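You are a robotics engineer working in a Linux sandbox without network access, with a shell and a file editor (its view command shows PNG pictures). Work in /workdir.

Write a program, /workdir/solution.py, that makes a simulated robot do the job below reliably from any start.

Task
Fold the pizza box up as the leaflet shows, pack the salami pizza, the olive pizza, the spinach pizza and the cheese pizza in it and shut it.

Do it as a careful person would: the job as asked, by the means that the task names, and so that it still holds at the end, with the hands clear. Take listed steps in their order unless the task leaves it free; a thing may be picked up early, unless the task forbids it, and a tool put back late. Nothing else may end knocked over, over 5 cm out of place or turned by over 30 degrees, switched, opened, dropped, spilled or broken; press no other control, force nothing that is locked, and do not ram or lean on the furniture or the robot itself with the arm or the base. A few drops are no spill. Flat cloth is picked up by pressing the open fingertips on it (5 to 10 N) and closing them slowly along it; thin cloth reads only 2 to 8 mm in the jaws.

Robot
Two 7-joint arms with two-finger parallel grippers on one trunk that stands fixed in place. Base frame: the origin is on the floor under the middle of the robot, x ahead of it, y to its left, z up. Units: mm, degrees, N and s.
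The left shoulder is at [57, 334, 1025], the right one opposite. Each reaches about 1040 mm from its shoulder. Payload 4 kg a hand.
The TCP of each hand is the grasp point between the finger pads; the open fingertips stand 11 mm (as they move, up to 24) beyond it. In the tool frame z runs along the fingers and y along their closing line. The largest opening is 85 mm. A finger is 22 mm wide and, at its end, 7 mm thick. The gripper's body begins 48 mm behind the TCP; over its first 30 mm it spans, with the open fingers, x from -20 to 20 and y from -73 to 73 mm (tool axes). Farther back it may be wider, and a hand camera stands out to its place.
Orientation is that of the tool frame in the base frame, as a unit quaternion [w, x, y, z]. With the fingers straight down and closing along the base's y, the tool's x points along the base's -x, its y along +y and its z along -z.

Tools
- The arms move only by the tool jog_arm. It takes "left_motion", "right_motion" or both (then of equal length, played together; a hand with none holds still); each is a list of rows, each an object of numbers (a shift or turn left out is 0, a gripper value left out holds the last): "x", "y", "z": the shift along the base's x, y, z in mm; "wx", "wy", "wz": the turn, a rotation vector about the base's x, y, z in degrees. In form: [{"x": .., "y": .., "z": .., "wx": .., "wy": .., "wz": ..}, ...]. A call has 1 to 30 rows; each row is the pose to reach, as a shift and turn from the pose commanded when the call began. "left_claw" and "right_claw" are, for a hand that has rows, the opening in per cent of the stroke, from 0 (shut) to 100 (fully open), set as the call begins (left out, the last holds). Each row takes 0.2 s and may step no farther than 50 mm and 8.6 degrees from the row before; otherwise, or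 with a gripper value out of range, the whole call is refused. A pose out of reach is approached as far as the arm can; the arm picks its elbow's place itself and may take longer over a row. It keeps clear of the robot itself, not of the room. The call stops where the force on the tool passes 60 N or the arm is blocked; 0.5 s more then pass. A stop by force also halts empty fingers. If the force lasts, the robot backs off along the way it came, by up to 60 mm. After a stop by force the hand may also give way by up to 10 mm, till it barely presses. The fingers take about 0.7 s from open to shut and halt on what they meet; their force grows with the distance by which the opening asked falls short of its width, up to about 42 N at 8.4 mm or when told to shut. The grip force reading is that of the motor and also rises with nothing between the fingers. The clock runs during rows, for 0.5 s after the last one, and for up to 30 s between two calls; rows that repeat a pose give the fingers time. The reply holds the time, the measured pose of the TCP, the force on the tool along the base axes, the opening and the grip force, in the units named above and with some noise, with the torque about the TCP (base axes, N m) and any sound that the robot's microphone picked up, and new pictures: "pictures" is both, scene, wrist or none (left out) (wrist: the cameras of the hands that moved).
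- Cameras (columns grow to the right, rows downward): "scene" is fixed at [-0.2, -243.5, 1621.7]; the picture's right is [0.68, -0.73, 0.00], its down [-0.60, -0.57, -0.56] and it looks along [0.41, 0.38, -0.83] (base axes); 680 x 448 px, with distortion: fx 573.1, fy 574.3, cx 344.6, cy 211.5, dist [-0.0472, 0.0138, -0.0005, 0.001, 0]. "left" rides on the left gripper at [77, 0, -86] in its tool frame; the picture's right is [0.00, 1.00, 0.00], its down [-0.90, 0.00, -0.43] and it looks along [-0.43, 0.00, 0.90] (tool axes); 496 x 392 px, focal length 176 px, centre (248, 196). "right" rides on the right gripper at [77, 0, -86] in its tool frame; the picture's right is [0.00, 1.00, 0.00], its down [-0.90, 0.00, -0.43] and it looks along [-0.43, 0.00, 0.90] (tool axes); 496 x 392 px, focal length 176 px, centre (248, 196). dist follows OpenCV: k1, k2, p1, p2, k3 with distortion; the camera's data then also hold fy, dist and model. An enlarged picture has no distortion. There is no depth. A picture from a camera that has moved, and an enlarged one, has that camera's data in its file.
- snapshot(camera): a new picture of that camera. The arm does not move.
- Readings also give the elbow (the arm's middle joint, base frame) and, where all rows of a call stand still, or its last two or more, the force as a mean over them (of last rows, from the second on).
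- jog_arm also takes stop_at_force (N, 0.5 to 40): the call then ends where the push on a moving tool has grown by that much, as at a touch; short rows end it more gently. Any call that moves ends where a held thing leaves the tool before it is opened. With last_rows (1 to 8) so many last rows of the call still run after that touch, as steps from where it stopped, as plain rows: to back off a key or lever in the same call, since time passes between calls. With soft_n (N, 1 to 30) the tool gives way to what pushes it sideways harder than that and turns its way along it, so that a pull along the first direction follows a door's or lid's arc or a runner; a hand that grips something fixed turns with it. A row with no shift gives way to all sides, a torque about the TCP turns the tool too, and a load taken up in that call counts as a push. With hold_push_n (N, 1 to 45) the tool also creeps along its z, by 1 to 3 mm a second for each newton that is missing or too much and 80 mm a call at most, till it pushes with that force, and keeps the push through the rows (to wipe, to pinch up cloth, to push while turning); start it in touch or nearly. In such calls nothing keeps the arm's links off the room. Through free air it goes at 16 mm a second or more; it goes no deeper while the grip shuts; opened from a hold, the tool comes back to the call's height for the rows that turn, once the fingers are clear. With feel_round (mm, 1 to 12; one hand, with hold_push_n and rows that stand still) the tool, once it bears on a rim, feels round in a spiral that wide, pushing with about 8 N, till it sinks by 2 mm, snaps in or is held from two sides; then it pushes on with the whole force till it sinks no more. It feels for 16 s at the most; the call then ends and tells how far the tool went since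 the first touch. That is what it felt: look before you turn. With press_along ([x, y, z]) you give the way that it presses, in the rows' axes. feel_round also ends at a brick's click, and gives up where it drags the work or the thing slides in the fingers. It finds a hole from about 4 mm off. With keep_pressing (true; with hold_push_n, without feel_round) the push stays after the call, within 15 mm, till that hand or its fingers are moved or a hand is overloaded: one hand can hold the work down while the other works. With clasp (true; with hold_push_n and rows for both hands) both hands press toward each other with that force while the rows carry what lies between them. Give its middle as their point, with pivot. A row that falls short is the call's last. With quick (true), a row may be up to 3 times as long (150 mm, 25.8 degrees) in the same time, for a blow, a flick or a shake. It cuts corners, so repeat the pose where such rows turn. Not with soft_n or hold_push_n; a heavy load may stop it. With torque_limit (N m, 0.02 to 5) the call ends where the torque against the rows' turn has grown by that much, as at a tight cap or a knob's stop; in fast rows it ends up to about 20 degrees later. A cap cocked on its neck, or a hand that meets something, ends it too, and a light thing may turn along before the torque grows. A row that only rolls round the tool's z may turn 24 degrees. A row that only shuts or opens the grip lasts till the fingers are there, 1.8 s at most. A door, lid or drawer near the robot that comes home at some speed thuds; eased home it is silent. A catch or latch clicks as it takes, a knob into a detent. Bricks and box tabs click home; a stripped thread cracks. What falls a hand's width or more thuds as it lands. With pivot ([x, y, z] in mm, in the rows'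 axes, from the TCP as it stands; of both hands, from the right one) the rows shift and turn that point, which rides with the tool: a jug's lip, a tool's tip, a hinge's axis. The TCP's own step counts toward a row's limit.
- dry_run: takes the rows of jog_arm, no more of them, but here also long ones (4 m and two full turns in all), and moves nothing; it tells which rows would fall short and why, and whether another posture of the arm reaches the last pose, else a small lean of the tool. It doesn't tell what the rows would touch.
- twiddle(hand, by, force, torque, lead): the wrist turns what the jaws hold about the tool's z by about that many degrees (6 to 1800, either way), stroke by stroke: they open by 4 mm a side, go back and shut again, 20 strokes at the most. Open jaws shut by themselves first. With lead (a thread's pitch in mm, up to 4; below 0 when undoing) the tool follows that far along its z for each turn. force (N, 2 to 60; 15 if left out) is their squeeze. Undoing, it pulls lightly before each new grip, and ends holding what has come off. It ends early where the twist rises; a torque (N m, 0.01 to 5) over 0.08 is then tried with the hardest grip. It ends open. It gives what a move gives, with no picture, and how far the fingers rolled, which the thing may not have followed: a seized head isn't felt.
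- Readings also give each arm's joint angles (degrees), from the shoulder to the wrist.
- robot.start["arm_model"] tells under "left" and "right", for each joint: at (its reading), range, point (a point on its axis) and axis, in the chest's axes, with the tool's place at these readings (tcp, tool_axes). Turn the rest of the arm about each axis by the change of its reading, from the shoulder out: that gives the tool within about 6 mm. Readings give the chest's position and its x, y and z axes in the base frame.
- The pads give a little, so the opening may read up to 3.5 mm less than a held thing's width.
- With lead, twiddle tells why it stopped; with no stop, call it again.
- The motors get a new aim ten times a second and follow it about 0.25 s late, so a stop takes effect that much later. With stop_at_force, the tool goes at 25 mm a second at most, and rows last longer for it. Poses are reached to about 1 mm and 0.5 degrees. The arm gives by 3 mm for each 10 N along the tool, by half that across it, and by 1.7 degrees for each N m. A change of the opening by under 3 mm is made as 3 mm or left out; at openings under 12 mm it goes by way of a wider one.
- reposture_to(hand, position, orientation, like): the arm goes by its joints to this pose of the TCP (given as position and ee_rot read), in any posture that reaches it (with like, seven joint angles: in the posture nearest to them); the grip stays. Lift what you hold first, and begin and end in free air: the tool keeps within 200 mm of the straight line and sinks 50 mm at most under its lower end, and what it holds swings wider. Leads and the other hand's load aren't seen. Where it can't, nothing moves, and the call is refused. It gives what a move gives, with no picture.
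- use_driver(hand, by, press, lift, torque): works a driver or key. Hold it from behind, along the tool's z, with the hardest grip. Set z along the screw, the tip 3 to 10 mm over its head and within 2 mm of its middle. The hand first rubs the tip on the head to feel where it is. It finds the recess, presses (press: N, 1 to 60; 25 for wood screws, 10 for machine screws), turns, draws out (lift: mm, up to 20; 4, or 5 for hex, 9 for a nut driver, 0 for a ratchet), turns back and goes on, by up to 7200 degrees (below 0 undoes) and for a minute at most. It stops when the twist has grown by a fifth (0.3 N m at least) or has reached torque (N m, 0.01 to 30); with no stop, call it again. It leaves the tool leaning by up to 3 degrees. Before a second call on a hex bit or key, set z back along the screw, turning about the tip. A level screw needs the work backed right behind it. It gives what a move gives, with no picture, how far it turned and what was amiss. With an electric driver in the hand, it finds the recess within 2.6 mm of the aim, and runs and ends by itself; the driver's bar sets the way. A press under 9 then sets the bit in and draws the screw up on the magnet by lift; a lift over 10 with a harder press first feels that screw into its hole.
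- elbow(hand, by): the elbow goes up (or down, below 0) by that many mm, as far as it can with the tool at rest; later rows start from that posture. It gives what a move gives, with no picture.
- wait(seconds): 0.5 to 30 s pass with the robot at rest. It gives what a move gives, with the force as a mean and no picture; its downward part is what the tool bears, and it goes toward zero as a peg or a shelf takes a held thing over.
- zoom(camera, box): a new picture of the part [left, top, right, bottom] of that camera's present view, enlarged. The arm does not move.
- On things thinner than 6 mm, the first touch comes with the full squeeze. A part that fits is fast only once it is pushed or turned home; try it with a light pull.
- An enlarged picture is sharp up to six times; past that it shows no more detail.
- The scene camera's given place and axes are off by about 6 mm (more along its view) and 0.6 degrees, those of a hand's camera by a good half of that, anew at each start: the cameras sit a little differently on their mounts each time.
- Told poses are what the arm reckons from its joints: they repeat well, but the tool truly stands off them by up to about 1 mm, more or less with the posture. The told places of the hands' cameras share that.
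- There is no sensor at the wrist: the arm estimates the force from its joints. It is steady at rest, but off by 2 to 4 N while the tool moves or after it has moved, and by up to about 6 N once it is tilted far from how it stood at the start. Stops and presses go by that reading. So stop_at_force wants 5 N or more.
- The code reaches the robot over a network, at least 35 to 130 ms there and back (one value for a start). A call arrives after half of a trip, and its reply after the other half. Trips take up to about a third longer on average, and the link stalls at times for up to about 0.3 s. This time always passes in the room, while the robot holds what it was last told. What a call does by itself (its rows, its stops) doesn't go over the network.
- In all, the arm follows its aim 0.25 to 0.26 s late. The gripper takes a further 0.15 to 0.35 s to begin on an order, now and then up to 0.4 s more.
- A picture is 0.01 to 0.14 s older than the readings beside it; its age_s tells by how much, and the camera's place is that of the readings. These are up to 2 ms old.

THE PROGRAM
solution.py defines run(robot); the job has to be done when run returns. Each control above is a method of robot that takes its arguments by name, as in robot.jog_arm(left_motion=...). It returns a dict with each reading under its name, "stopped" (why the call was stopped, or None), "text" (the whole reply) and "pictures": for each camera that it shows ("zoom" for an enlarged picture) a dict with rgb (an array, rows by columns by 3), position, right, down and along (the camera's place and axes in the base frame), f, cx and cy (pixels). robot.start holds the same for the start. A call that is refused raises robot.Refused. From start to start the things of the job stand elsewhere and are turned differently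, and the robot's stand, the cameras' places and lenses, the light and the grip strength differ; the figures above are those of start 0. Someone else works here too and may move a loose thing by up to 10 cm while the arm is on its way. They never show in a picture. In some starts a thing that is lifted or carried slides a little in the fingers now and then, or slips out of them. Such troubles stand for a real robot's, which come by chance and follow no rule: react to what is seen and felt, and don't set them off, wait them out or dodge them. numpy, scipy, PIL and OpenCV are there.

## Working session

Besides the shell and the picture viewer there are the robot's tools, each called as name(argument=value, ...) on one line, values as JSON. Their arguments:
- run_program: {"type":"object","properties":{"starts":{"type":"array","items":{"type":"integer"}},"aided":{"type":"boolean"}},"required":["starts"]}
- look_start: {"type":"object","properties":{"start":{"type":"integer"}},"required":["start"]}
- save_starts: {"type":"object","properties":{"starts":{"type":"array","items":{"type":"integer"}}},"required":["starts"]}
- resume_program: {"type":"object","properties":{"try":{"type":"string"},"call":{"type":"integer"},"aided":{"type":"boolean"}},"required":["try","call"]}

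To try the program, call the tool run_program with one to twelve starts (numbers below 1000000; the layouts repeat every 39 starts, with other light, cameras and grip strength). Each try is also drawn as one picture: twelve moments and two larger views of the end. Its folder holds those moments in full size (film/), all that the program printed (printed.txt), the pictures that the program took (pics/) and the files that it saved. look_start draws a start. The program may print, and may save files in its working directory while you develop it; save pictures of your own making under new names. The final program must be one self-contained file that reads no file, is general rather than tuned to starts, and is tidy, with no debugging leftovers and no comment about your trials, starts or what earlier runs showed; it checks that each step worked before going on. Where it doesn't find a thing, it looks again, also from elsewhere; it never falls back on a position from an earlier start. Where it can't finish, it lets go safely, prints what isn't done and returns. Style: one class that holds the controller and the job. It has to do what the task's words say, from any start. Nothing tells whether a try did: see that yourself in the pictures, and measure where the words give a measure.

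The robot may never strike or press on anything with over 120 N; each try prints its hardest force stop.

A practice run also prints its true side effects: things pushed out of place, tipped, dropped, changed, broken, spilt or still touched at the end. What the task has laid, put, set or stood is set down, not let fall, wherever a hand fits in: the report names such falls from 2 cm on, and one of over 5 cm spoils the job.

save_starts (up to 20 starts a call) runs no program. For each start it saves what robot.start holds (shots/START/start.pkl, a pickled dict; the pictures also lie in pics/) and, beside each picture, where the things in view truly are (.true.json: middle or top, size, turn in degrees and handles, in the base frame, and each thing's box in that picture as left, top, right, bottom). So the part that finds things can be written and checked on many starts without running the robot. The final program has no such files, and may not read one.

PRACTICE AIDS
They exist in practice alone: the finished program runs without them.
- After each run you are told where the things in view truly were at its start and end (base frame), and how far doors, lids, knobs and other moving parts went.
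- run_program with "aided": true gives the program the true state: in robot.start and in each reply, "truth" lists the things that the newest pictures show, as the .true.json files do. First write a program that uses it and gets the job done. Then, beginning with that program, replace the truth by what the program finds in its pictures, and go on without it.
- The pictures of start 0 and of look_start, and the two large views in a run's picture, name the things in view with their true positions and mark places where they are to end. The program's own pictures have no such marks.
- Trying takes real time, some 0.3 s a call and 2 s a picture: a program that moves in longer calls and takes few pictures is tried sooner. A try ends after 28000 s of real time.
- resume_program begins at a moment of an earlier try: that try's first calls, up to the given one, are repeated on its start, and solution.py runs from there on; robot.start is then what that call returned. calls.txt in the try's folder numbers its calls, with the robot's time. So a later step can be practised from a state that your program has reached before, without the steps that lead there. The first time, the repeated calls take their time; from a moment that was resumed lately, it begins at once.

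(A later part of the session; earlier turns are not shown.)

run_program(starts=[2000,2001,2002,2003,2004,2005,2006,2007,2008,2009,2010,2011])

```text
start 2000: the program ran to its end; ended at 784 s after 498 calls; force stops 0; side effects: none; picture: runs/058_start2000/film.png
truly, at the start (base frame, mm): pizza box middle [315.0, 246.0, 741.0], turned 0.0 degrees; salami pizza middle [334.0, -141.0, 760.0], turned -85.0 degrees; pizza box inside top [315.0, 248.0, 743.0], turned 0.0 degrees; olive pizza middle [323.0, -58.0, 760.0], turned -83.0 degrees; spinach pizza middle [447.0, -126.0, 760.0], turned -81.0 degrees; cheese pizza middle [436.0, -43.0, 760.0], turned -79.0 degrees; leaflet middle [656.0, 273.0, 873.0], turned -85.0 degrees; green shaker lid middle [620.0, -50.0, 820.0], turned -90.0 degrees; pizza box right side middle [431.0, 245.0, 741.0], turned to 0.0 degrees (shut 90.0, open 0.0); serving board middle [385.0, -92.0, 745.0], turned -82.0 degrees; pizza box right back ear middle [431.0, 365.0, 741.0], turned to 0.0 degrees (shut 90.0, open 0.0); pizza box right front ear middle [430.0, 123.0, 741.0], turned to -0.0 degrees (shut 90.0, open 0.0); oregano shaker middle [620.0, -50.0, 776.0], turned -90.0 degrees; pizza box back wall middle [316.0, 367.0, 741.0], turned to -0.0 degrees (shut 90.0, open 0.0); pizza box front wall middle [314.0, 125.0, 741.0], turned to -0.0 degrees (shut 90.0, open 0.0); pizza box wall top middle [314.0, 98.0, 741.0], turned to -0.0 degrees (shut 90.0, open 0.0)
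truly, at the end (base frame, mm): pizza box middle [352.0, 126.0, 741.0], turned -1.0 degrees; pizza box inside top [352.0, 127.0, 743.0], turned -1.0 degrees; spinach pizza middle [313.0, 90.0, 753.0], turned 179.0 degrees; cheese pizza middle [385.0, 89.0, 753.0], turned 179.0 degrees; pizza box wall top middle [350.0, 32.0, 790.0], turned to 88.8 degrees (shut 90.0, open 0.0); pizza box front wall middle [350.0, 29.0, 766.0], turned to 89.4 degrees (shut 90.0, open 0.0); pizza box inner wall middle [350.0, 36.0, 766.0], turned to 90.4 degrees (shut 90.0, open 0.0); pizza box lid flap middle [351.0, 40.0, 763.0], turned to 85.3 degrees (shut 90.0, open 0.0); pizza box left side middle [260.0, 127.0, 766.0], turned to 89.6 degrees (shut 90.0, open 0.0); pizza box left lid wing middle [266.0, 131.0, 767.0], turned to 95.2 degrees (shut 90.0, open 0.0); serving board middle [385.0, -92.0, 745.0], turned -82.0 degrees; pizza box lid middle [352.0, 133.0, 786.0], turned to 94.4 degrees (shut 90.0, open 0.0); pizza box right lid wing middle [437.0, 129.0, 767.0], turned to 94.7 degrees (shut 90.0, open 0.0); pizza box back wall middle [353.0, 223.0, 766.0], turned to 87.7 degrees (shut 90.0, open 0.0); pizza box left back ear middle [288.0, 219.0, 766.0], turned to 91.2 degrees (shut 90.0, open 0.0); pizza box right side middle [443.0, 124.0, 766.0], turned to 89.6 degrees (shut 90.0, open 0.0)
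truly, parts that move: pizza box right side turns from 90 (shut) to 0 (open) degrees: 0 at the start, 0 to 141.4 on the way, 89.6 at the end; pizza box right back ear turns from 90 (shut) to 0 (open) degrees: 0 at the start, -14.3 to 172 on the way, 91.5 at the end; pizza box right front ear turns from 90 (shut) to 0 (open) degrees: -0 at the start, -14.3 to 172 on the way, 89.6 at the end; pizza box back wall turns from 90 (shut) to 0 (open) degrees: -0 at the start, -0.3 to 90.6 on the way, 87.7 at the end; pizza box front wall turns from 90 (shut) to 0 (open) degrees: -0 at the start, -0 to 90.5 on the way, 89.4 at the end; pizza box wall top turns from 90 (shut) to 0 (open) degrees: -0 at the start, -0.1 to 90.4 on the way, 88.8 at the end; pizza box inner wall turns from 90 (shut) to 0 (open) degrees: 0 at the start, 0 to 125.6 on the way, 90.4 at the end; pizza box left side turns from 90 (shut) to 0 (open) degrees: 0 at the start, 0 to 143.8 on the way, 89.6 at the end
Done: the box is folded, packed and shut.

start 2001: the program ran to its end; ended at 774 s after 497 calls; force stops 0; side effects: none; picture: runs/058_start2001/film.png
truly, at the start (base frame, mm): pizza box middle [373.0, 186.0, 741.0], turned 14.0 degrees; salami pizza middle [365.0, -147.0, 760.0], turned -91.0 degrees; pizza box inside top [373.0, 188.0, 743.0], turned 14.0 degrees; olive pizza middle [363.0, -63.0, 760.0], turned -89.0 degrees; spinach pizza middle [479.0, -144.0, 760.0], turned -87.0 degrees; cheese pizza middle [477.0, -60.0, 760.0], turned -85.0 degrees; green shaker lid middle [670.0, -50.0, 820.0], turned -90.0 degrees; serving board middle [421.0, -103.0, 745.0], turned -88.0 degrees; oregano shaker middle [670.0, -50.0, 776.0], turned -90.0 degrees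; pizza box inner wall middle [415.0, 16.0, 741.0], turned to 0.0 degrees (shut 90.0, open 0.0); pizza box right side middle [485.0, 214.0, 741.0], turned to 0.0 degrees (shut 90.0, open 0.0); pizza box wall top middle [408.0, 43.0, 741.0], turned to -0.0 degrees (shut 90.0, open 0.0); pizza box front wall middle [402.0, 69.0, 741.0], turned to -0.0 degrees (shut 90.0, open 0.0); pizza box right front ear middle [514.0, 95.0, 741.0], turned to -0.0 degrees (shut 90.0, open 0.0); pizza box back wall middle [344.0, 304.0, 741.0], turned to -0.0 degrees (shut 90.0, open 0.0); pizza box right back ear middle [457.0, 331.0, 741.0], turned to 0.0 degrees (shut 90.0, open 0.0)
truly, at the end (base frame, mm): pizza box middle [386.0, 110.0, 741.0], turned 0.0 degrees; pizza box inside top [386.0, 112.0, 743.0], turned 0.0 degrees; spinach pizza middle [349.0, 75.0, 753.0], turned -180.0 degrees; cheese pizza middle [419.0, 74.0, 753.0], turned 180.0 degrees; pizza box wall top middle [386.0, 16.0, 790.0], turned to 88.7 degrees (shut 90.0, open 0.0); pizza box front wall middle [386.0, 13.0, 766.0], turned to 89.4 degrees (shut 90.0, open 0.0); pizza box inner wall middle [386.0, 20.0, 766.0], turned to 90.5 degrees (shut 90.0, open 0.0); pizza box lid flap middle [386.0, 25.0, 763.0], turned to 85.3 degrees (shut 90.0, open 0.0); pizza box left side middle [294.0, 110.0, 766.0], turned to 89.6 degrees (shut 90.0, open 0.0); pizza box left lid wing middle [300.0, 115.0, 767.0], turned to 94.2 degrees (shut 90.0, open 0.0); serving board middle [421.0, -103.0, 745.0], turned -88.0 degrees; pizza box lid middle [386.0, 117.0, 786.0], turned to 94.5 degrees (shut 90.0, open 0.0); pizza box back wall middle [386.0, 208.0, 766.0], turned to 87.6 degrees (shut 90.0, open 0.0); pizza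 box right lid wing middle [471.0, 114.0, 767.0], turned to 95.2 degrees (shut 90.0, open 0.0); pizza box left back ear middle [322.0, 203.0, 766.0], turned to 90.2 degrees (shut 90.0, open 0.0); pizza box right side middle [478.0, 110.0, 766.0], turned to 89.6 degrees (shut 90.0, open 0.0)
truly, parts that move: pizza box inner wall turns from 90 (shut) to 0 (open) degrees: 0 at the start, 0 to 125.4 on the way, 90.5 at the end; pizza box right side turns from 90 (shut) to 0 (open) degrees: 0 at the start, 0 to 140.9 on the way, 89.6 at the end; pizza box wall top turns from 90 (shut) to 0 (open) degrees: -0 at the start, -0 to 90.2 on the way, 88.7 at the end; pizza box front wall turns from 90 (shut) to 0 (open) degrees: -0 at the start, -0.3 to 90.5 on the way, 89.4 at the end; pizza box right front ear turns from 90 (shut) to 0 (open) degrees: -0 at the start, -13.4 to 172 on the way, 89.6 at the end; pizza box back wall turns from 90 (shut) to 0 (open) degrees: -0 at the start, -0.6 to 90.6 on the way, 87.6 at the end; pizza box right back ear turns from 90 (shut) to 0 (open) degrees: 0 at the start, -13.4 to 172 on the way, 92.1 at the end; pizza box left back ear turns from 90 (shut) to 0 (open) degrees: 0 at the start, -17.6 to 172 on the way, 90.2 at the end
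Done: the box is folded, packed and shut.

start 2002: the program ran to its end; ended at 818 s after 514 calls; force stops 0; side effects: none; picture: runs/058_start2002/film.png
truly, at the start (base frame, mm): pizza box middle [414.0, 259.0, 741.0], turned 9.0 degrees; salami pizza middle [432.0, -132.0, 760.0], turned -91.0 degrees; pizza box inside top [414.0, 261.0, 743.0], turned 9.0 degrees; olive pizza middle [430.0, -48.0, 760.0], turned -89.0 degrees; spinach pizza middle [546.0, -128.0, 760.0], turned -87.0 degrees; cheese pizza middle [544.0, -44.0, 760.0], turned -85.0 degrees; pizza box right side middle [528.0, 276.0, 741.0], turned to 0.0 degrees (shut 90.0, open 0.0); pizza box right front ear middle [546.0, 155.0, 741.0], turned to -0.0 degrees (shut 90.0, open 0.0); leaflet middle [715.0, 271.0, 873.0], turned -92.0 degrees; pizza box front wall middle [432.0, 139.0, 741.0], turned to -0.0 degrees (shut 90.0, open 0.0); pizza box wall top middle [436.0, 112.0, 741.0], turned to -0.0 degrees (shut 90.0, open 0.0); pizza box right back ear middle [510.0, 395.0, 741.0], turned to 0.0 degrees (shut 90.0, open 0.0); pizza box back wall middle [396.0, 378.0, 741.0], turned to -0.0 degrees (shut 90.0, open 0.0); pizza box inner wall middle [440.0, 86.0, 741.0], turned to 0.0 degrees (shut 90.0, open 0.0); serving board middle [488.0, -88.0, 745.0], turned -88.0 degrees; pizza box left side middle [299.0, 242.0, 741.0], turned to 0.0 degrees (shut 90.0, open 0.0)
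truly, at the end (base frame, mm): pizza box middle [381.0, 115.0, 741.0], turned 1.0 degrees; salami pizza middle [345.0, 158.0, 753.0], turned -179.0 degrees; pizza box inside top [381.0, 117.0, 743.0], turned 1.0 degrees; olive pizza middle [415.0, 159.0, 753.0], turned -179.0 degrees; spinach pizza middle [346.0, 80.0, 753.0], turned -179.0 degrees; cheese pizza middle [418.0, 82.0, 753.0], turned -179.0 degrees; pizza box wall top middle [383.0, 22.0, 790.0], turned to 88.9 degrees (shut 90.0, open 0.0); pizza box front wall middle [383.0, 19.0, 766.0], turned to 89.4 degrees (shut 90.0, open 0.0); pizza box inner wall middle [383.0, 26.0, 766.0], turned to 90.3 degrees (shut 90.0, open 0.0); pizza box lid flap middle [383.0, 30.0, 763.0], turned to 85.4 degrees (shut 90.0, open 0.0); pizza box left side middle [289.0, 114.0, 766.0], turned to 89.7 degrees (shut 90.0, open 0.0); pizza box left lid wing middle [296.0, 118.0, 767.0], turned to 96.2 degrees (shut 90.0, open 0.0); pizza box lid middle [381.0, 122.0, 786.0], turned to 94.3 degrees (shut 90.0, open 0.0); serving board middle [488.0, -88.0, 745.0], turned -88.0 degrees; pizza box right lid wing middle [466.0, 121.0, 767.0], turned to 95.4 degrees (shut 90.0, open 0.0); pizza box back wall middle [379.0, 213.0, 766.0], turned to 87.7 degrees (shut 90.0, open 0.0)
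truly, parts that move: pizza box right side turns from 90 (shut) to 0 (open) degrees: 0 at the start, 0 to 141.6 on the way, 89.6 at the end; pizza box right front ear turns from 90 (shut) to 0 (open) degrees: -0 at the start, -14.7 to 172 on the way, 89.6 at the end; pizza box front wall turns from 90 (shut) to 0 (open) degrees: -0 at the start, -0 to 90.6 on the way, 89.4 at the end; pizza box wall top turns from 90 (shut) to 0 (open) degrees: -0 at the start, -0 to 90.5 on the way, 88.9 at the end; pizza box right back ear turns from 90 (shut) to 0 (open) degrees: 0 at the start, -14.7 to 172 on the way, 91.6 at the end; pizza box back wall turns from 90 (shut) to 0 (open) degrees: -0 at the start, -0.4 to 90.7 on the way, 87.7 at the end; pizza box inner wall turns from 90 (shut) to 0 (open) degrees: 0 at the start, 0 to 123.1 on the way, 90.3 at the end; pizza box left side turns from 90 (shut) to 0 (open) degrees: 0 at the start, 0 to 144.6 on the way, 89.7 at the end
Done: the box is folded, packed and shut.

start 2003: the program ran to its end; ended at 802 s after 511 calls; force stops 0; side effects: none; picture: runs/058_start2003/film.png
truly, at the start (base frame, mm): pizza box middle [352.0, 227.0, 741.0], turned 10.0 degrees; salami pizza middle [348.0, -132.0, 760.0], turned -93.0 degrees; pizza box inside top [352.0, 229.0, 743.0], turned 10.0 degrees; olive pizza middle [347.0, -48.0, 760.0], turned -91.0 degrees; spinach pizza middle [462.0, -132.0, 760.0], turned -89.0 degrees; cheese pizza middle [461.0, -48.0, 760.0], turned -87.0 degrees; green shaker lid middle [620.0, -50.0, 820.0], turned -90.0 degrees; oregano shaker middle [620.0, -50.0, 776.0], turned -90.0 degrees; serving board middle [405.0, -90.0, 745.0], turned -90.0 degrees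; leaflet middle [652.0, 370.0, 873.0], turned -85.0 degrees; pizza box right side middle [466.0, 248.0, 741.0], turned to 0.0 degrees (shut 90.0, open 0.0); pizza box right back ear middle [444.0, 366.0, 741.0], turned to 0.0 degrees (shut 90.0, open 0.0); pizza box inner wall middle [383.0, 55.0, 741.0], turned to 0.0 degrees (shut 90.0, open 0.0); pizza box right front ear middle [487.0, 128.0, 741.0], turned to -0.0 degrees (shut 90.0, open 0.0); pizza box back wall middle [330.0, 346.0, 741.0], turned to -0.0 degrees (shut 90.0, open 0.0); pizza box wall top middle [378.0, 82.0, 741.0], turned to -0.0 degrees (shut 90.0, open 0.0)
truly, at the end (base frame, mm): pizza box middle [357.0, 127.0, 741.0], turned -1.0 degrees; pizza box inside top [357.0, 129.0, 743.0], turned -1.0 degrees; spinach pizza middle [317.0, 91.0, 753.0], turned 179.0 degrees; cheese pizza middle [394.0, 90.0, 753.0], turned 179.0 degrees; pizza box wall top middle [355.0, 34.0, 790.0], turned to 88.2 degrees (shut 90.0, open 0.0); pizza box front wall middle [355.0, 30.0, 766.0], turned to 89.4 degrees (shut 90.0, open 0.0); pizza box inner wall middle [355.0, 37.0, 766.0], turned to 90.9 degrees (shut 90.0, open 0.0); pizza box lid flap middle [355.0, 42.0, 763.0], turned to 85.3 degrees (shut 90.0, open 0.0); pizza box left side middle [265.0, 129.0, 766.0], turned to 89.6 degrees (shut 90.0, open 0.0); pizza box left lid wing middle [272.0, 133.0, 767.0], turned to 95.7 degrees (shut 90.0, open 0.0); pizza box lid middle [357.0, 134.0, 786.0], turned to 94.4 degrees (shut 90.0, open 0.0); serving board middle [405.0, -90.0, 745.0], turned -90.0 degrees; pizza box back wall middle [359.0, 225.0, 766.0], turned to 87.6 degrees (shut 90.0, open 0.0); pizza box right lid wing middle [444.0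, 130.0, 767.0], turned to 91.4 degrees (shut 90.0, open 0.0); pizza box left back ear middle [294.0, 221.0, 766.0], turned to 91.0 degrees (shut 90.0, open 0.0); pizza box right side middle [449.0, 125.0, 766.0], turned to 89.6 degrees (shut 90.0, open 0.0)
truly, parts that move: pizza box right side turns from 90 (shut) to 0 (open) degrees: 0 at the start, 0 to 139.7 on the way, 89.6 at the end; pizza box right back ear turns from 90 (shut) to 0 (open) degrees: 0 at the start, -10.8 to 172 on the way, 92.3 at the end; pizza box inner wall turns from 90 (shut) to 0 (open) degrees: 0 at the start, 0 to 132.1 on the way, 90.9 at the end; pizza box right front ear turns from 90 (shut) to 0 (open) degrees: -0 at the start, -10.8 to 172 on the way, 89.6 at the end; pizza box back wall turns from 90 (shut) to 0 (open) degrees: -0 at the start, -0.4 to 90.6 on the way, 87.6 at the end; pizza box wall top turns from 90 (shut) to 0 (open) degrees: -0 at the start, -0 to 89.8 on the way, 88.2 at the end; pizza box left side turns from 90 (shut) to 0 (open) degrees: 0 at the start, 0 to 143.9 on the way, 89.6 at the end; pizza box left back ear turns from 90 (shut) to 0 (open) degrees: 0 at the start, -21.9 to 172 on the way, 91 at the end
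Done: the box is folded, packed and shut.

start 2004: the program ran to its end; ended at 814 s after 522 calls; force stops 0; side effects: none; picture: runs/058_start2004/film.png
truly, at the start (base frame, mm): pizza box middle [489.0, 220.0, 741.0], turned 23.0 degrees; salami pizza middle [410.0, -120.0, 760.0], turned -96.0 degrees; pizza box inside top [488.0, 221.0, 743.0], turned 23.0 degrees; olive pizza middle [414.0, -36.0, 760.0], turned -94.0 degrees; spinach pizza middle [524.0, -126.0, 760.0], turned -92.0 degrees; cheese pizza middle [528.0, -42.0, 760.0], turned -90.0 degrees; pizza box right side middle [595.0, 265.0, 741.0], turned to 0.0 degrees (shut 90.0, open 0.0); pizza box front wall middle [536.0, 109.0, 741.0], turned to -0.0 degrees (shut 90.0, open 0.0); pizza box left side middle [382.0, 175.0, 741.0], turned to 0.0 degrees (shut 90.0, open 0.0); pizza box back wall middle [441.0, 331.0, 741.0], turned to -0.0 degrees (shut 90.0, open 0.0); pizza box wall top middle [547.0, 83.0, 741.0], turned to -0.0 degrees (shut 90.0, open 0.0); pizza box right front ear middle [643.0, 152.0, 741.0], turned to -0.0 degrees (shut 90.0, open 0.0); pizza box inner wall middle [557.0, 59.0, 741.0], turned to 0.0 degrees (shut 90.0, open 0.0); pizza box right back ear middle [548.0, 376.0, 741.0], turned to 0.0 degrees (shut 90.0, open 0.0); pizza box left front ear middle [430.0, 62.0, 741.0], turned to -0.0 degrees (shut 90.0, open 0.0); pizza box left back ear middle [335.0, 285.0, 741.0], turned to 0.0 degrees (shut 90.0, open 0.0)
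truly, at the end (base frame, mm): pizza box middle [432.0, 127.0, 741.0], turned 0.0 degrees; pizza box inside top [432.0, 128.0, 743.0], turned 0.0 degrees; spinach pizza middle [397.0, 92.0, 753.0], turned 180.0 degrees; cheese pizza middle [467.0, 93.0, 753.0], turned 180.0 degrees; pizza box wall top middle [432.0, 33.0, 790.0], turned to 88.3 degrees (shut 90.0, open 0.0); pizza box front wall middle [432.0, 30.0, 766.0], turned to 89.4 degrees (shut 90.0, open 0.0); pizza box inner wall middle [432.0, 37.0, 766.0], turned to 90.8 degrees (shut 90.0, open 0.0); pizza box lid flap middle [432.0, 41.0, 763.0], turned to 85.3 degrees (shut 90.0, open 0.0); pizza box left side middle [341.0, 127.0, 766.0], turned to 89.6 degrees (shut 90.0, open 0.0); pizza box left lid wing middle [347.0, 131.0, 767.0], turned to 94.4 degrees (shut 90.0, open 0.0); serving board middle [469.0, -81.0, 745.0], turned -93.0 degrees; pizza box lid middle [432.0, 134.0, 786.0], turned to 94.4 degrees (shut 90.0, open 0.0); pizza box right lid wing middle [518.0, 131.0, 767.0], turned to 94.0 degrees (shut 90.0, open 0.0); pizza box back wall middle [432.0, 224.0, 766.0], turned to 87.6 degrees (shut 90.0, open 0.0); pizza box right side middle [524.0, 126.0, 766.0], turned to 89.6 degrees (shut 90.0, open 0.0); pizza box left back ear middle [368.0, 220.0, 766.0], turned to 90.6 degrees (shut 90.0, open 0.0)
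truly, parts that move: pizza box right side turns from 90 (shut) to 0 (open) degrees: 0 at the start, 0 to 140.3 on the way, 89.6 at the end; pizza box front wall turns from 90 (shut) to 0 (open) degrees: -0 at the start, -0 to 90.5 on the way, 89.4 at the end; pizza box left side turns from 90 (shut) to 0 (open) degrees: 0 at the start, 0 to 143.5 on the way, 89.6 at the end; pizza box back wall turns from 90 (shut) to 0 (open) degrees: -0 at the start, -0.3 to 90.6 on the way, 87.6 at the end; pizza box wall top turns from 90 (shut) to 0 (open) degrees: -0 at the start, -0 to 89.9 on the way, 88.3 at the end; pizza box right front ear turns from 90 (shut) to 0 (open) degrees: -0 at the start, -12 to 172 on the way, 89.6 at the end; pizza box inner wall turns from 90 (shut) to 0 (open) degrees: 0 at the start, 0 to 124.1 on the way, 90.8 at the end; pizza box right back ear turns from 90 (shut) to 0 (open) degrees: 0 at the start, -12 to 172 on the way, 91.4 at the end
Done: the box is folded, packed and shut.

start 2005: the program ran to its end; ended at 804 s after 505 calls; force stops 0; side effects: none; picture: runs/058_start2005/film.png
truly, at the start (base frame, mm): pizza box middle [557.0, 262.0, 741.0], turned 5.0 degrees; salami pizza middle [444.0, -76.0, 760.0], turned -98.0 degrees; pizza box inside top [557.0, 263.0, 743.0], turned 5.0 degrees; olive pizza middle [451.0, 8.0, 760.0], turned -96.0 degrees; spinach pizza middle [558.0, -86.0, 760.0], turned -94.0 degrees; cheese pizza middle [565.0, -2.0, 760.0], turned -92.0 degrees; pizza box left side middle [442.0, 252.0, 741.0], turned to 0.0 degrees (shut 90.0, open 0.0); pizza box left front ear middle [453.0, 130.0, 741.0], turned to -0.0 degrees (shut 90.0, open 0.0); pizza box front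 wall middle [568.0, 141.0, 741.0], turned to -0.0 degrees (shut 90.0, open 0.0); pizza box wall top middle [570.0, 114.0, 741.0], turned to -0.0 degrees (shut 90.0, open 0.0); pizza box inner wall middle [572.0, 87.0, 741.0], turned to 0.0 degrees (shut 90.0, open 0.0); pizza box left back ear middle [432.0, 371.0, 741.0], turned to 0.0 degrees (shut 90.0, open 0.0); pizza box back wall middle [547.0, 382.0, 741.0], turned to -0.0 degrees (shut 90.0, open 0.0); pizza box right side middle [672.0, 272.0, 741.0], turned to 0.0 degrees (shut 90.0, open 0.0); pizza box right front ear middle [683.0, 150.0, 741.0], turned to -0.0 degrees (shut 90.0, open 0.0); serving board middle [505.0, -39.0, 745.0], turned -95.0 degrees
truly, at the end (base frame, mm): pizza box middle [486.0, 181.0, 741.0], turned -1.0 degrees; pizza box inside top [486.0, 183.0, 743.0], turned -1.0 degrees; spinach pizza middle [450.0, 147.0, 753.0], turned 179.0 degrees; cheese pizza middle [518.0, 143.0, 753.0], turned 179.0 degrees; pizza box wall top middle [485.0, 88.0, 790.0], turned to 88.0 degrees (shut 90.0, open 0.0); pizza box front wall middle [485.0, 84.0, 766.0], turned to 89.4 degrees (shut 90.0, open 0.0); pizza box inner wall middle [485.0, 92.0, 766.0], turned to 91.1 degrees (shut 90.0, open 0.0); pizza box lid flap middle [485.0, 96.0, 763.0], turned to 85.2 degrees (shut 90.0, open 0.0); pizza box left side middle [394.0, 182.0, 766.0], turned to 89.6 degrees (shut 90.0, open 0.0); pizza box left lid wing middle [401.0, 187.0, 767.0], turned to 95.9 degrees (shut 90.0, open 0.0); serving board middle [505.0, -39.0, 745.0], turned -95.0 degrees; pizza box lid middle [486.0, 188.0, 786.0], turned to 94.5 degrees (shut 90.0, open 0.0); pizza box right lid wing middle [571.0, 185.0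, 767.0], turned to 95.1 degrees (shut 90.0, open 0.0); pizza box back wall middle [487.0, 279.0, 766.0], turned to 87.6 degrees (shut 90.0, open 0.0); pizza box left back ear middle [423.0, 275.0, 766.0], turned to 90.0 degrees (shut 90.0, open 0.0); pizza box right side middle [578.0, 180.0, 766.0], turned to 89.6 degrees (shut 90.0, open 0.0)
truly, parts that move: pizza box left side turns from 90 (shut) to 0 (open) degrees: 0 at the start, 0 to 146.5 on the way, 89.6 at the end; pizza box left front ear turns from 90 (shut) to 0 (open) degrees: -0 at the start, -27.9 to 172 on the way, 89.6 at the end; pizza box front wall turns from 90 (shut) to 0 (open) degrees: -0 at the start, -0 to 90.6 on the way, 89.4 at the end; pizza box wall top turns from 90 (shut) to 0 (open) degrees: -0 at the start, -0 to 89.8 on the way, 88 at the end; pizza box inner wall turns from 90 (shut) to 0 (open) degrees: 0 at the start, 0 to 123.8 on the way, 91.1 at the end; pizza box left back ear turns from 90 (shut) to 0 (open) degrees: 0 at the start, -27.9 to 172 on the way, 90 at the end; pizza box back wall turns from 90 (shut) to 0 (open) degrees: -0 at the start, -0.1 to 90.6 on the way, 87.6 at the end; pizza box right side turns from 90 (shut) to 0 (open) degrees: 0 at the start, 0 to 141.9 on the way, 89.6 at the end
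Done: the box is folded, packed and shut.

start 2006: the program ran to its end; ended at 778 s after 498 calls; force stops 0; side effects: none; picture: runs/058_start2006/film.png
truly, at the start (base frame, mm): pizza box middle [331.0, 160.0, 741.0], turned -11.0 degrees; salami pizza middle [290.0, -186.0, 760.0], turned -92.0 degrees; pizza box inside top [331.0, 162.0, 743.0], turned -11.0 degrees; olive pizza middle [289.0, -102.0, 760.0], turned -90.0 degrees; spinach pizza middle [404.0, -183.0, 760.0], turned -88.0 degrees; cheese pizza middle [402.0, -99.0, 760.0], turned -86.0 degrees; pizza box right side middle [444.0, 138.0, 741.0], turned to 0.0 degrees (shut 90.0, open 0.0); green shaker lid middle [620.0, -100.0, 820.0], turned -90.0 degrees; pizza box right front ear middle [421.0, 18.0, 741.0], turned to -0.0 degrees (shut 90.0, open 0.0); leaflet middle [643.0, 248.0, 873.0], turned -85.0 degrees; pizza box front wall middle [308.0, 42.0, 741.0], turned to -0.0 degrees (shut 90.0, open 0.0); pizza box right back ear middle [468.0, 256.0, 741.0], turned to 0.0 degrees (shut 90.0, open 0.0); oregano shaker middle [620.0, -100.0, 776.0], turned -90.0 degrees; pizza box wall top middle [302.0, 15.0, 741.0], turned to -0.0 degrees (shut 90.0, open 0.0); serving board middle [346.0, -143.0, 745.0], turned -89.0 degrees; pizza box inner wall middle [297.0, -11.0, 741.0], turned to 0.0 degrees (shut 90.0, open 0.0)
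truly, at the end (base frame, mm): pizza box middle [357.0, 94.0, 741.0], turned 1.0 degrees; salami pizza middle [322.0, 137.0, 753.0], turned -179.0 degrees; pizza box inside top [357.0, 96.0, 743.0], turned 1.0 degrees; olive pizza middle [392.0, 138.0, 753.0], turned -179.0 degrees; cheese pizza middle [391.0, 60.0, 753.0], turned -179.0 degrees; pizza box wall top middle [359.0, 1.0, 790.0], turned to 88.9 degrees (shut 90.0, open 0.0); pizza box front wall middle [359.0, -2.0, 766.0], turned to 89.4 degrees (shut 90.0, open 0.0); pizza box inner wall middle [359.0, 5.0, 766.0], turned to 90.3 degrees (shut 90.0, open 0.0); pizza box lid flap middle [358.0, 9.0, 763.0], turned to 85.2 degrees (shut 90.0, open 0.0); serving board middle [346.0, -143.0, 745.0], turned -89.0 degrees; pizza box left side middle [266.0, 93.0, 766.0], turned to 89.6 degrees (shut 90.0, open 0.0); pizza box left lid wing middle [272.0, 98.0, 767.0], turned to 95.4 degrees (shut 90.0, open 0.0); pizza box lid middle [357.0, 101.0, 786.0], turned to 94.5 degrees (shut 90.0, open 0.0); pizza box right lid wing middle [443.0, 100.0, 767.0], turned to 95.2 degrees (shut 90.0, open 0.0); pizza box back wall middle [356.0, 192.0, 766.0], turned to 87.6 degrees (shut 90.0, open 0.0); pizza box left back ear middle [292.0, 187.0, 766.0], turned to 89.8 degrees (shut 90.0, open 0.0)
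truly, parts that move: pizza box right side turns from 90 (shut) to 0 (open) degrees: 0 at the start, 0 to 142.1 on the way, 89.1 at the end; pizza box right front ear turns from 90 (shut) to 0 (open) degrees: -0 at the start, -17.1 to 170.4 on the way, 89.6 at the end; pizza box front wall turns from 90 (shut) to 0 (open) degrees: -0 at the start, -0 to 90.5 on the way, 89.4 at the end; pizza box right back ear turns from 90 (shut) to 0 (open) degrees: 0 at the start, -17.1 to 171.8 on the way, 91.4 at the end; pizza box wall top turns from 90 (shut) to 0 (open) degrees: -0 at the start, -0 to 90.4 on the way, 88.9 at the end; pizza box inner wall turns from 90 (shut) to 0 (open) degrees: 0 at the start, 0 to 124.6 on the way, 90.3 at the end; pizza box back wall turns from 90 (shut) to 0 (open) degrees: -0 at the start, -1 to 90.6 on the way, 87.6 at the end; pizza box left back ear turns from 90 (shut) to 0 (open) degrees: 0 at the start, -22.4 to 172 on the way, 89.8 at the end
Done: the box is folded, packed and shut.

start 2007: the program ran to its end; ended at 777 s after 497 calls; force stops 0; side effects: none; picture: runs/058_start2007/film.png
truly, at the start (base frame, mm): pizza box middle [409.0, 117.0, 741.0], turned 10.0 degrees; salami pizza middle [365.0, -270.0, 760.0], turned -94.0 degrees; pizza box inside top [409.0, 119.0, 743.0], turned 10.0 degrees; olive pizza middle [367.0, -186.0, 760.0], turned -92.0 degrees; spinach pizza middle [479.0, -272.0, 760.0], turned -90.0 degrees; cheese pizza middle [481.0, -188.0, 760.0], turned -88.0 degrees; pizza box front wall middle [430.0, -2.0, 741.0], turned to -0.0 degrees (shut 90.0, open 0.0); pizza box wall top middle [435.0, -29.0, 741.0], turned to -0.0 degrees (shut 90.0, open 0.0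); pizza box right front ear middle [544.0, 17.0, 741.0], turned to -0.0 degrees (shut 90.0, open 0.0); pizza box right side middle [523.0, 137.0, 741.0], turned to 0.0 degrees (shut 90.0, open 0.0); pizza box inner wall middle [440.0, -55.0, 741.0], turned to 0.0 degrees (shut 90.0, open 0.0); green shaker lid middle [670.0, -200.0, 820.0], turned -90.0 degrees; leaflet middle [717.0, 64.0, 873.0], turned -86.0 degrees; pizza box left front ear middle [317.0, -24.0, 741.0], turned to -0.0 degrees (shut 90.0, open 0.0); pizza box left side middle [295.0, 96.0, 741.0], turned to 0.0 degrees (shut 90.0, open 0.0); serving board middle [423.0, -229.0, 745.0], turned -91.0 degrees
truly, at the end (base frame, mm): pizza box middle [387.0, 73.0, 741.0], turned -2.0 degrees; pizza box inside top [387.0, 75.0, 743.0], turned -2.0 degrees; cheese pizza middle [419.0, 35.0, 753.0], turned 178.0 degrees; pizza box wall top middle [385.0, -20.0, 790.0], turned to 89.0 degrees (shut 90.0, open 0.0); pizza box front wall middle [385.0, -24.0, 766.0], turned to 89.4 degrees (shut 90.0, open 0.0); pizza box inner wall middle [385.0, -16.0, 766.0], turned to 90.2 degrees (shut 90.0, open 0.0); pizza box lid flap middle [385.0, -12.0, 763.0], turned to 85.7 degrees (shut 90.0, open 0.0); pizza box left side middle [296.0, 76.0, 766.0], turned to 89.7 degrees (shut 90.0, open 0.0); pizza box left lid wing middle [302.0, 80.0, 767.0], turned to 95.8 degrees (shut 90.0, open 0.0); pizza box lid middle [388.0, 80.0, 786.0], turned to 94.1 degrees (shut 90.0, open 0.0); serving board middle [423.0, -229.0, 745.0], turned -91.0 degrees; pizza box right lid wing middle [473.0, 75.0, 767.0], turned to 95.4 degrees (shut 90.0, open 0.0); pizza box back wall middle [390.0, 171.0, 766.0], turned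 to 88.0 degrees (shut 90.0, open 0.0); pizza box left back ear middle [325.0, 166.0, 766.0], turned to 93.7 degrees (shut 90.0, open 0.0); pizza box right side middle [479.0, 71.0, 766.0], turned to 89.6 degrees (shut 90.0, open 0.0); pizza box right back ear middle [455.0, 164.0, 766.0], turned to 90.7 degrees (shut 90.0, open 0.0)
truly, parts that move: pizza box front wall turns from 90 (shut) to 0 (open) degrees: -0 at the start, -0 to 90.5 on the way, 89.4 at the end; pizza box wall top turns from 90 (shut) to 0 (open) degrees: -0 at the start, -0.1 to 90.5 on the way, 89 at the end; pizza box right front ear turns from 90 (shut) to 0 (open) degrees: -0 at the start, -14 to 171.5 on the way, 89.6 at the end; pizza box right side turns from 90 (shut) to 0 (open) degrees: 0 at the start, 0 to 141.2 on the way, 89.6 at the end; pizza box inner wall turns from 90 (shut) to 0 (open) degrees: 0 at the start, 0 to 122.7 on the way, 90.2 at the end; pizza box left front ear turns from 90 (shut) to 0 (open) degrees: -0 at the start, -25.4 to 172 on the way, 89.6 at the end; pizza box left side turns from 90 (shut) to 0 (open) degrees: 0 at the start, 0 to 145.2 on the way, 89.7 at the end; pizza box back wall turns from 90 (shut) to 0 (open) degrees: -0 at the start, -1.9 to 90.7 on the way, 88 at the end
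Done: the box is folded, packed and shut.

start 2008: the program ran to its end; ended at 782 s after 499 calls; force stops 0; side effects: none; picture: runs/058_start2008/film.png
truly, at the start (base frame, mm): pizza box middle [414.0, 167.0, 741.0], turned -16.0 degrees; salami pizza middle [493.0, -185.0, 760.0], turned -87.0 degrees; pizza box inside top [415.0, 169.0, 743.0], turned -16.0 degrees; olive pizza middle [484.0, -101.0, 760.0], turned -85.0 degrees; spinach pizza middle [607.0, -173.0, 760.0], turned -83.0 degrees; cheese pizza middle [598.0, -89.0, 760.0], turned -81.0 degrees; pizza box right back ear middle [559.0, 250.0, 741.0], turned to 0.0 degrees (shut 90.0, open 0.0); pizza box right side middle [525.0, 135.0, 741.0], turned to 0.0 degrees (shut 90.0, open 0.0); pizza box back wall middle [448.0, 283.0, 741.0], turned to -0.0 degrees (shut 90.0, open 0.0); leaflet middle [734.0, 293.0, 873.0], turned -85.0 degrees; pizza box right lid wing middle [583.0, 368.0, 741.0], turned to 0.0 degrees (shut 90.0, open 0.0); pizza box lid middle [480.0, 394.0, 741.0], turned to 0.0 degrees (shut 90.0, open 0.0); pizza box right front ear middle [491.0, 17.0, 741.0], turned to -0.0 degrees (shut 90.0, open 0.0); pizza box left back ear middle [337.0, 315.0, 741.0], turned to 0.0 degrees (shut 90.0, open 0.0); pizza box front wall middle [381.0, 51.0, 741.0], turned to -0.0 degrees (shut 90.0, open 0.0); pizza box left side middle [303.0, 199.0, 741.0], turned to 0.0 degrees (shut 90.0, open 0.0)
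truly, at the end (base frame, mm): pizza box middle [437.0, 94.0, 741.0], turned 2.0 degrees; pizza box inside top [437.0, 96.0, 743.0], turned 2.0 degrees; olive pizza middle [470.0, 137.0, 753.0], turned -178.0 degrees; spinach pizza middle [403.0, 57.0, 753.0], turned -178.0 degrees; cheese pizza middle [472.0, 60.0, 753.0], turned -178.0 degrees; pizza box wall top middle [440.0, 1.0, 790.0], turned to 88.6 degrees (shut 90.0, open 0.0); pizza box front wall middle [440.0, -3.0, 766.0], turned to 89.4 degrees (shut 90.0, open 0.0); pizza box inner wall middle [440.0, 4.0, 766.0], turned to 90.6 degrees (shut 90.0, open 0.0); pizza box lid flap middle [440.0, 9.0, 763.0], turned to 85.3 degrees (shut 90.0, open 0.0); pizza box left side middle [345.0, 91.0, 766.0], turned to 89.6 degrees (shut 90.0, open 0.0); pizza box left lid wing middle [351.0, 96.0, 767.0], turned to 95.0 degrees (shut 90.0, open 0.0); pizza box lid middle [436.0, 101.0, 786.0], turned to 94.4 degrees (shut 90.0, open 0.0); serving board middle [546.0, -137.0, 745.0], turned -84.0 degrees; pizza box right lid wing middle [522.0, 101.0, 767.0], turned to 95.2 degrees (shut 90.0, open 0.0); pizza box back wall middle [433.0, 192.0, 766.0], turned to 87.6 degrees (shut 90.0, open 0.0); pizza box right side middle [528.0, 97.0, 766.0], turned to 89.6 degrees (shut 90.0, open 0.0)
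truly, parts that move: pizza box right back ear turns from 90 (shut) to 0 (open) degrees: 0 at the start, -14 to 171.9 on the way, 91.5 at the end; pizza box right side turns from 90 (shut) to 0 (open) degrees: 0 at the start, 0 to 141.2 on the way, 89.6 at the end; pizza box back wall turns from 90 (shut) to 0 (open) degrees: -0 at the start, -0.3 to 90.6 on the way, 87.6 at the end; pizza box right lid wing turns from 90 (shut) to 0 (open) degrees: 0 at the start, 0 to 163.4 on the way, 95.2 at the end; pizza box lid turns from 90 (shut) to 0 (open) degrees: 0 at the start, -1.1 to 94.5 on the way, 94.4 at the end; pizza box right front ear turns from 90 (shut) to 0 (open) degrees: -0 at the start, -14.1 to 171.6 on the way, 89.6 at the end; pizza box left back ear turns from 90 (shut) to 0 (open) degrees: 0 at the start, -22.3 to 172 on the way, 91.9 at the end; pizza box front wall turns from 90 (shut) to 0 (open) degrees: -0 at the start, -0.3 to 90.5 on the way, 89.4 at the end
Done: the box is folded, packed and shut.

start 2009: the program ran to its end; ended at 842 s after 524 calls; force stops 0; side effects: none; picture: runs/058_start2009/film.png
truly, at the start (base frame, mm): pizza box middle [486.0, 272.0, 741.0], turned 3.0 degrees; salami pizza middle [427.0, -71.0, 760.0], turned -99.0 degrees; pizza box inside top [486.0, 273.0, 743.0], turned 3.0 degrees; olive pizza middle [436.0, 13.0, 760.0], turned -97.0 degrees; spinach pizza middle [540.0, -83.0, 760.0], turned -95.0 degrees; cheese pizza middle [549.0, 1.0, 760.0], turned -93.0 degrees; pizza box back wall middle [479.0, 392.0, 741.0], turned to -0.0 degrees (shut 90.0, open 0.0); pizza box left side middle [370.0, 265.0, 741.0], turned to 0.0 degrees (shut 90.0, open 0.0); pizza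 box left back ear middle [364.0, 385.0, 741.0], turned to 0.0 degrees (shut 90.0, open 0.0); serving board middle [488.0, -35.0, 745.0], turned -96.0 degrees; pizza box right side middle [601.0, 278.0, 741.0], turned to 0.0 degrees (shut 90.0, open 0.0); pizza box right back ear middle [594.0, 398.0, 741.0], turned to 0.0 degrees (shut 90.0, open 0.0); green shaker lid middle [720.0, 0.0, 820.0], turned -90.0 degrees; pizza box front wall middle [492.0, 151.0, 741.0], turned to -0.0 degrees (shut 90.0, open 0.0); pizza box lid middle [473.0, 507.0, 741.0], turned to 0.0 degrees (shut 90.0, open 0.0); pizza box wall top middle [494.0, 124.0, 741.0], turned to -0.0 degrees (shut 90.0, open 0.0)
truly, at the end (base frame, mm): pizza box middle [432.0, 183.0, 741.0], turned 1.0 degrees; pizza box inside top [432.0, 185.0, 743.0], turned 1.0 degrees; spinach pizza middle [395.0, 147.0, 753.0], turned -179.0 degrees; cheese pizza middle [467.0, 147.0, 753.0], turned -179.0 degrees; pizza box wall top middle [434.0, 90.0, 790.0], turned to 88.4 degrees (shut 90.0, open 0.0); pizza box front wall middle [434.0, 87.0, 766.0], turned to 89.4 degrees (shut 90.0, open 0.0); pizza box inner wall middle [434.0, 94.0, 766.0], turned to 90.7 degrees (shut 90.0, open 0.0); pizza box lid flap middle [434.0, 98.0, 763.0], turned to 85.2 degrees (shut 90.0, open 0.0); pizza box left side middle [341.0, 182.0, 766.0], turned to 89.6 degrees (shut 90.0, open 0.0); pizza box left lid wing middle [346.0, 186.0, 767.0], turned to 91.6 degrees (shut 90.0, open 0.0); pizza box lid middle [432.0, 190.0, 786.0], turned to 94.5 degrees (shut 90.0, open 0.0); serving board middle [488.0, -35.0, 745.0], turned -96.0 degrees; pizza box right lid wing middle [518.0, 190.0, 767.0], turned to 95.6 degrees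 (shut 90.0, open 0.0); pizza box back wall middle [431.0, 281.0, 766.0], turned to 87.6 degrees (shut 90.0, open 0.0); pizza box right side middle [524.0, 185.0, 766.0], turned to 89.6 degrees (shut 90.0, open 0.0); pizza box left back ear middle [366.0, 276.0, 766.0], turned to 89.4 degrees (shut 90.0, open 0.0)
truly, parts that move: pizza box back wall turns from 90 (shut) to 0 (open) degrees: -0 at the start, -0.2 to 90.6 on the way, 87.6 at the end; pizza box left side turns from 90 (shut) to 0 (open) degrees: 0 at the start, 0 to 144 on the way, 89.6 at the end; pizza box left back ear turns from 90 (shut) to 0 (open) degrees: 0 at the start, -22 to 171.1 on the way, 89.4 at the end; pizza box right side turns from 90 (shut) to 0 (open) degrees: 0 at the start, 0 to 141.2 on the way, 89.6 at the end; pizza box right back ear turns from 90 (shut) to 0 (open) degrees: 0 at the start, -14 to 172 on the way, 91.5 at the end; pizza box front wall turns from 90 (shut) to 0 (open) degrees: -0 at the start, -0 to 90.5 on the way, 89.4 at the end; pizza box lid turns from 90 (shut) to 0 (open) degrees: 0 at the start, -1.1 to 94.5 on the way, 94.5 at the end; pizza box wall top turns from 90 (shut) to 0 (open) degrees: -0 at the start, -0 to 90 on the way, 88.4 at the end
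Done: the box is folded, packed and shut.

start 2010: the program ran to its end; ended at 798 s after 510 calls; force stops 0; side effects: none; picture: runs/058_start2010/film.png
truly, at the start (base frame, mm): pizza box middle [425.0, 187.0, 741.0], turned 20.0 degrees; salami pizza middle [443.0, -168.0, 760.0], turned -98.0 degrees; pizza box inside top [424.0, 188.0, 743.0], turned 20.0 degrees; olive pizza middle [449.0, -84.0, 760.0], turned -96.0 degrees; spinach pizza middle [556.0, -177.0, 760.0], turned -94.0 degrees; cheese pizza middle [563.0, -93.0, 760.0], turned -92.0 degrees; serving board middle [503.0, -130.0, 745.0], turned -95.0 degrees; green shaker lid middle [720.0, -100.0, 820.0], turned -90.0 degrees; oregano shaker middle [720.0, -100.0, 776.0], turned -90.0 degrees; pizza box inner wall middle [484.0, 22.0, 741.0], turned to 0.0 degrees (shut 90.0, open 0.0); pizza box right side middle [534.0, 226.0, 741.0], turned to 0.0 degrees (shut 90.0, open 0.0); pizza box right back ear middle [493.0, 339.0, 741.0], turned to 0.0 degrees (shut 90.0, open 0.0); pizza box wall top middle [475.0, 47.0, 741.0], turned to -0.0 degrees (shut 90.0, open 0.0); pizza box back wall middle [384.0, 301.0, 741.0], turned to -0.0 degrees (shut 90.0, open 0.0); leaflet middle [741.0, 271.0, 873.0], turned -87.0 degrees; pizza box front wall middle [465.0, 73.0, 741.0], turned to -0.0 degrees (shut 90.0, open 0.0)
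truly, at the end (base frame, mm): pizza box middle [434.0, 87.0, 741.0], turned 0.0 degrees; pizza box inside top [434.0, 89.0, 743.0], turned 0.0 degrees; spinach pizza middle [395.0, 49.0, 753.0], turned 180.0 degrees; cheese pizza middle [471.0, 53.0, 753.0], turned 180.0 degrees; pizza box wall top middle [434.0, -6.0, 790.0], turned to 88.6 degrees (shut 90.0, open 0.0); pizza box front wall middle [434.0, -10.0, 766.0], turned to 89.4 degrees (shut 90.0, open 0.0); pizza box inner wall middle [434.0, -3.0, 766.0], turned to 90.5 degrees (shut 90.0, open 0.0); pizza box lid flap middle [434.0, 2.0, 763.0], turned to 85.6 degrees (shut 90.0, open 0.0); pizza box left side middle [343.0, 87.0, 766.0], turned to 89.7 degrees (shut 90.0, open 0.0); pizza box left lid wing middle [348.0, 91.0, 767.0], turned to 91.7 degrees (shut 90.0, open 0.0); pizza box lid middle [434.0, 94.0, 786.0], turned to 94.2 degrees (shut 90.0, open 0.0); serving board middle [503.0, -130.0, 745.0], turned -95.0 degrees; pizza box left back ear middle [370.0, 179.0, 766.0], turned to 92.9 degrees (shut 90.0, open 0.0); pizza box right lid wing middle [520.0, 91.0, 767.0], turned to 93.8 degrees (shut 90.0, open 0.0); pizza box back wall middle [434.0, 185.0, 766.0], turned to 87.9 degrees (shut 90.0, open 0.0); pizza box right side middle [526.0, 87.0, 766.0], turned to 89.6 degrees (shut 90.0, open 0.0)
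truly, parts that move: pizza box inner wall turns from 90 (shut) to 0 (open) degrees: 0 at the start, 0 to 124.4 on the way, 90.5 at the end; pizza box right side turns from 90 (shut) to 0 (open) degrees: 0 at the start, 0 to 141.5 on the way, 89.6 at the end; pizza box right back ear turns from 90 (shut) to 0 (open) degrees: 0 at the start, -14.6 to 172 on the way, 92 at the end; pizza box wall top turns from 90 (shut) to 0 (open) degrees: -0 at the start, -0.1 to 90.3 on the way, 88.6 at the end; pizza box back wall turns from 90 (shut) to 0 (open) degrees: -0 at the start, -0.3 to 90.7 on the way, 87.9 at the end; pizza box front wall turns from 90 (shut) to 0 (open) degrees: -0 at the start, -0 to 90.5 on the way, 89.4 at the end; pizza box left back ear turns from 90 (shut) to 0 (open) degrees: 0 at the start, -15.7 to 172 on the way, 92.9 at the end; pizza box lid turns from 90 (shut) to 0 (open) degrees: -0 at the start, -1.1 to 94.2 on the way, 94.2 at the end
Done: the box is folded, packed and shut.

start 2011: the program ran to its end; ended at 775 s after 500 calls; force stops 0; side effects: none; picture: runs/058_start2011/film.png
truly, at the start (base frame, mm): pizza box middle [476.0, 267.0, 741.0], turned 14.0 degrees; salami pizza middle [415.0, -67.0, 760.0], turned -102.0 degrees; pizza box inside top [476.0, 268.0, 743.0], turned 14.0 degrees; olive pizza middle [429.0, 16.0, 760.0], turned -100.0 degrees; spinach pizza middle [528.0, -86.0, 760.0], turned -98.0 degrees; cheese pizza middle [541.0, -3.0, 760.0], turned -96.0 degrees; serving board middle [478.0, -35.0, 745.0], turned -99.0 degrees; green shaker lid middle [720.0, 0.0, 820.0], turned -90.0 degrees; oregano shaker middle [720.0, 0.0, 776.0], turned -90.0 degrees; pizza box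 inner wall middle [519.0, 97.0, 741.0], turned to 0.0 degrees (shut 90.0, open 0.0); pizza box wall top middle [512.0, 123.0, 741.0], turned to -0.0 degrees (shut 90.0, open 0.0); pizza box front wall middle [505.0, 149.0, 741.0], turned to -0.0 degrees (shut 90.0, open 0.0); pizza box right side middle [588.0, 295.0, 741.0], turned to 0.0 degrees (shut 90.0, open 0.0); pizza box left side middle [364.0, 238.0, 741.0], turned to 0.0 degrees (shut 90.0, open 0.0); pizza box back wall middle [447.0, 384.0, 741.0], turned to -0.0 degrees (shut 90.0, open 0.0); pizza box right front ear middle [618.0, 176.0, 741.0], turned to -0.0 degrees (shut 90.0, open 0.0)
truly, at the end (base frame, mm): pizza box middle [438.0, 196.0, 741.0], turned 0.0 degrees; pizza box inside top [438.0, 197.0, 743.0], turned 0.0 degrees; spinach pizza middle [401.0, 161.0, 753.0], turned -180.0 degrees; cheese pizza middle [472.0, 161.0, 753.0], turned 180.0 degrees; pizza box wall top middle [438.0, 102.0, 790.0], turned to 89.0 degrees (shut 90.0, open 0.0); pizza box front wall middle [438.0, 99.0, 766.0], turned to 89.4 degrees (shut 90.0, open 0.0); pizza box inner wall middle [438.0, 106.0, 766.0], turned to 90.2 degrees (shut 90.0, open 0.0); pizza box lid flap middle [438.0, 111.0, 763.0], turned to 85.2 degrees (shut 90.0, open 0.0); pizza box left side middle [346.0, 195.0, 766.0], turned to 89.6 degrees (shut 90.0, open 0.0); pizza box left lid wing middle [353.0, 200.0, 767.0], turned to 95.4 degrees (shut 90.0, open 0.0); pizza box lid middle [438.0, 203.0, 786.0], turned to 94.5 degrees (shut 90.0, open 0.0); serving board middle [478.0, -35.0, 745.0], turned -99.0 degrees; pizza box right lid wing middle [523.0, 200.0, 767.0], turned to 95.5 degrees (shut 90.0, open 0.0); pizza box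 back wall middle [438.0, 293.0, 766.0], turned to 87.6 degrees (shut 90.0, open 0.0); pizza box right side middle [530.0, 196.0, 766.0], turned to 89.6 degrees (shut 90.0, open 0.0); pizza box left back ear middle [373.0, 289.0, 766.0], turned to 89.6 degrees (shut 90.0, open 0.0)
truly, parts that move: pizza box inner wall turns from 90 (shut) to 0 (open) degrees: 0 at the start, 0 to 124.6 on the way, 90.2 at the end; pizza box wall top turns from 90 (shut) to 0 (open) degrees: -0 at the start, -0.1 to 90.6 on the way, 89 at the end; pizza box front wall turns from 90 (shut) to 0 (open) degrees: -0 at the start, -0 to 90.5 on the way, 89.4 at the end; pizza box right side turns from 90 (shut) to 0 (open) degrees: 0 at the start, 0 to 142.2 on the way, 89.6 at the end; pizza box left side turns from 90 (shut) to 0 (open) degrees: 0 at the start, 0 to 143.2 on the way, 89.6 at the end; pizza box back wall turns from 90 (shut) to 0 (open) degrees: -0 at the start, -0.1 to 90.6 on the way, 87.6 at the end; pizza box right front ear turns from 90 (shut) to 0 (open) degrees: -0 at the start, -17.3 to 171.1 on the way, 89.6 at the end; pizza box left back ear turns from 90 (shut) to 0 (open) degrees: 0 at the start, -19.8 to 172 on the way, 89.6 at the end
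Done: the box is folded, packed and shut.
```

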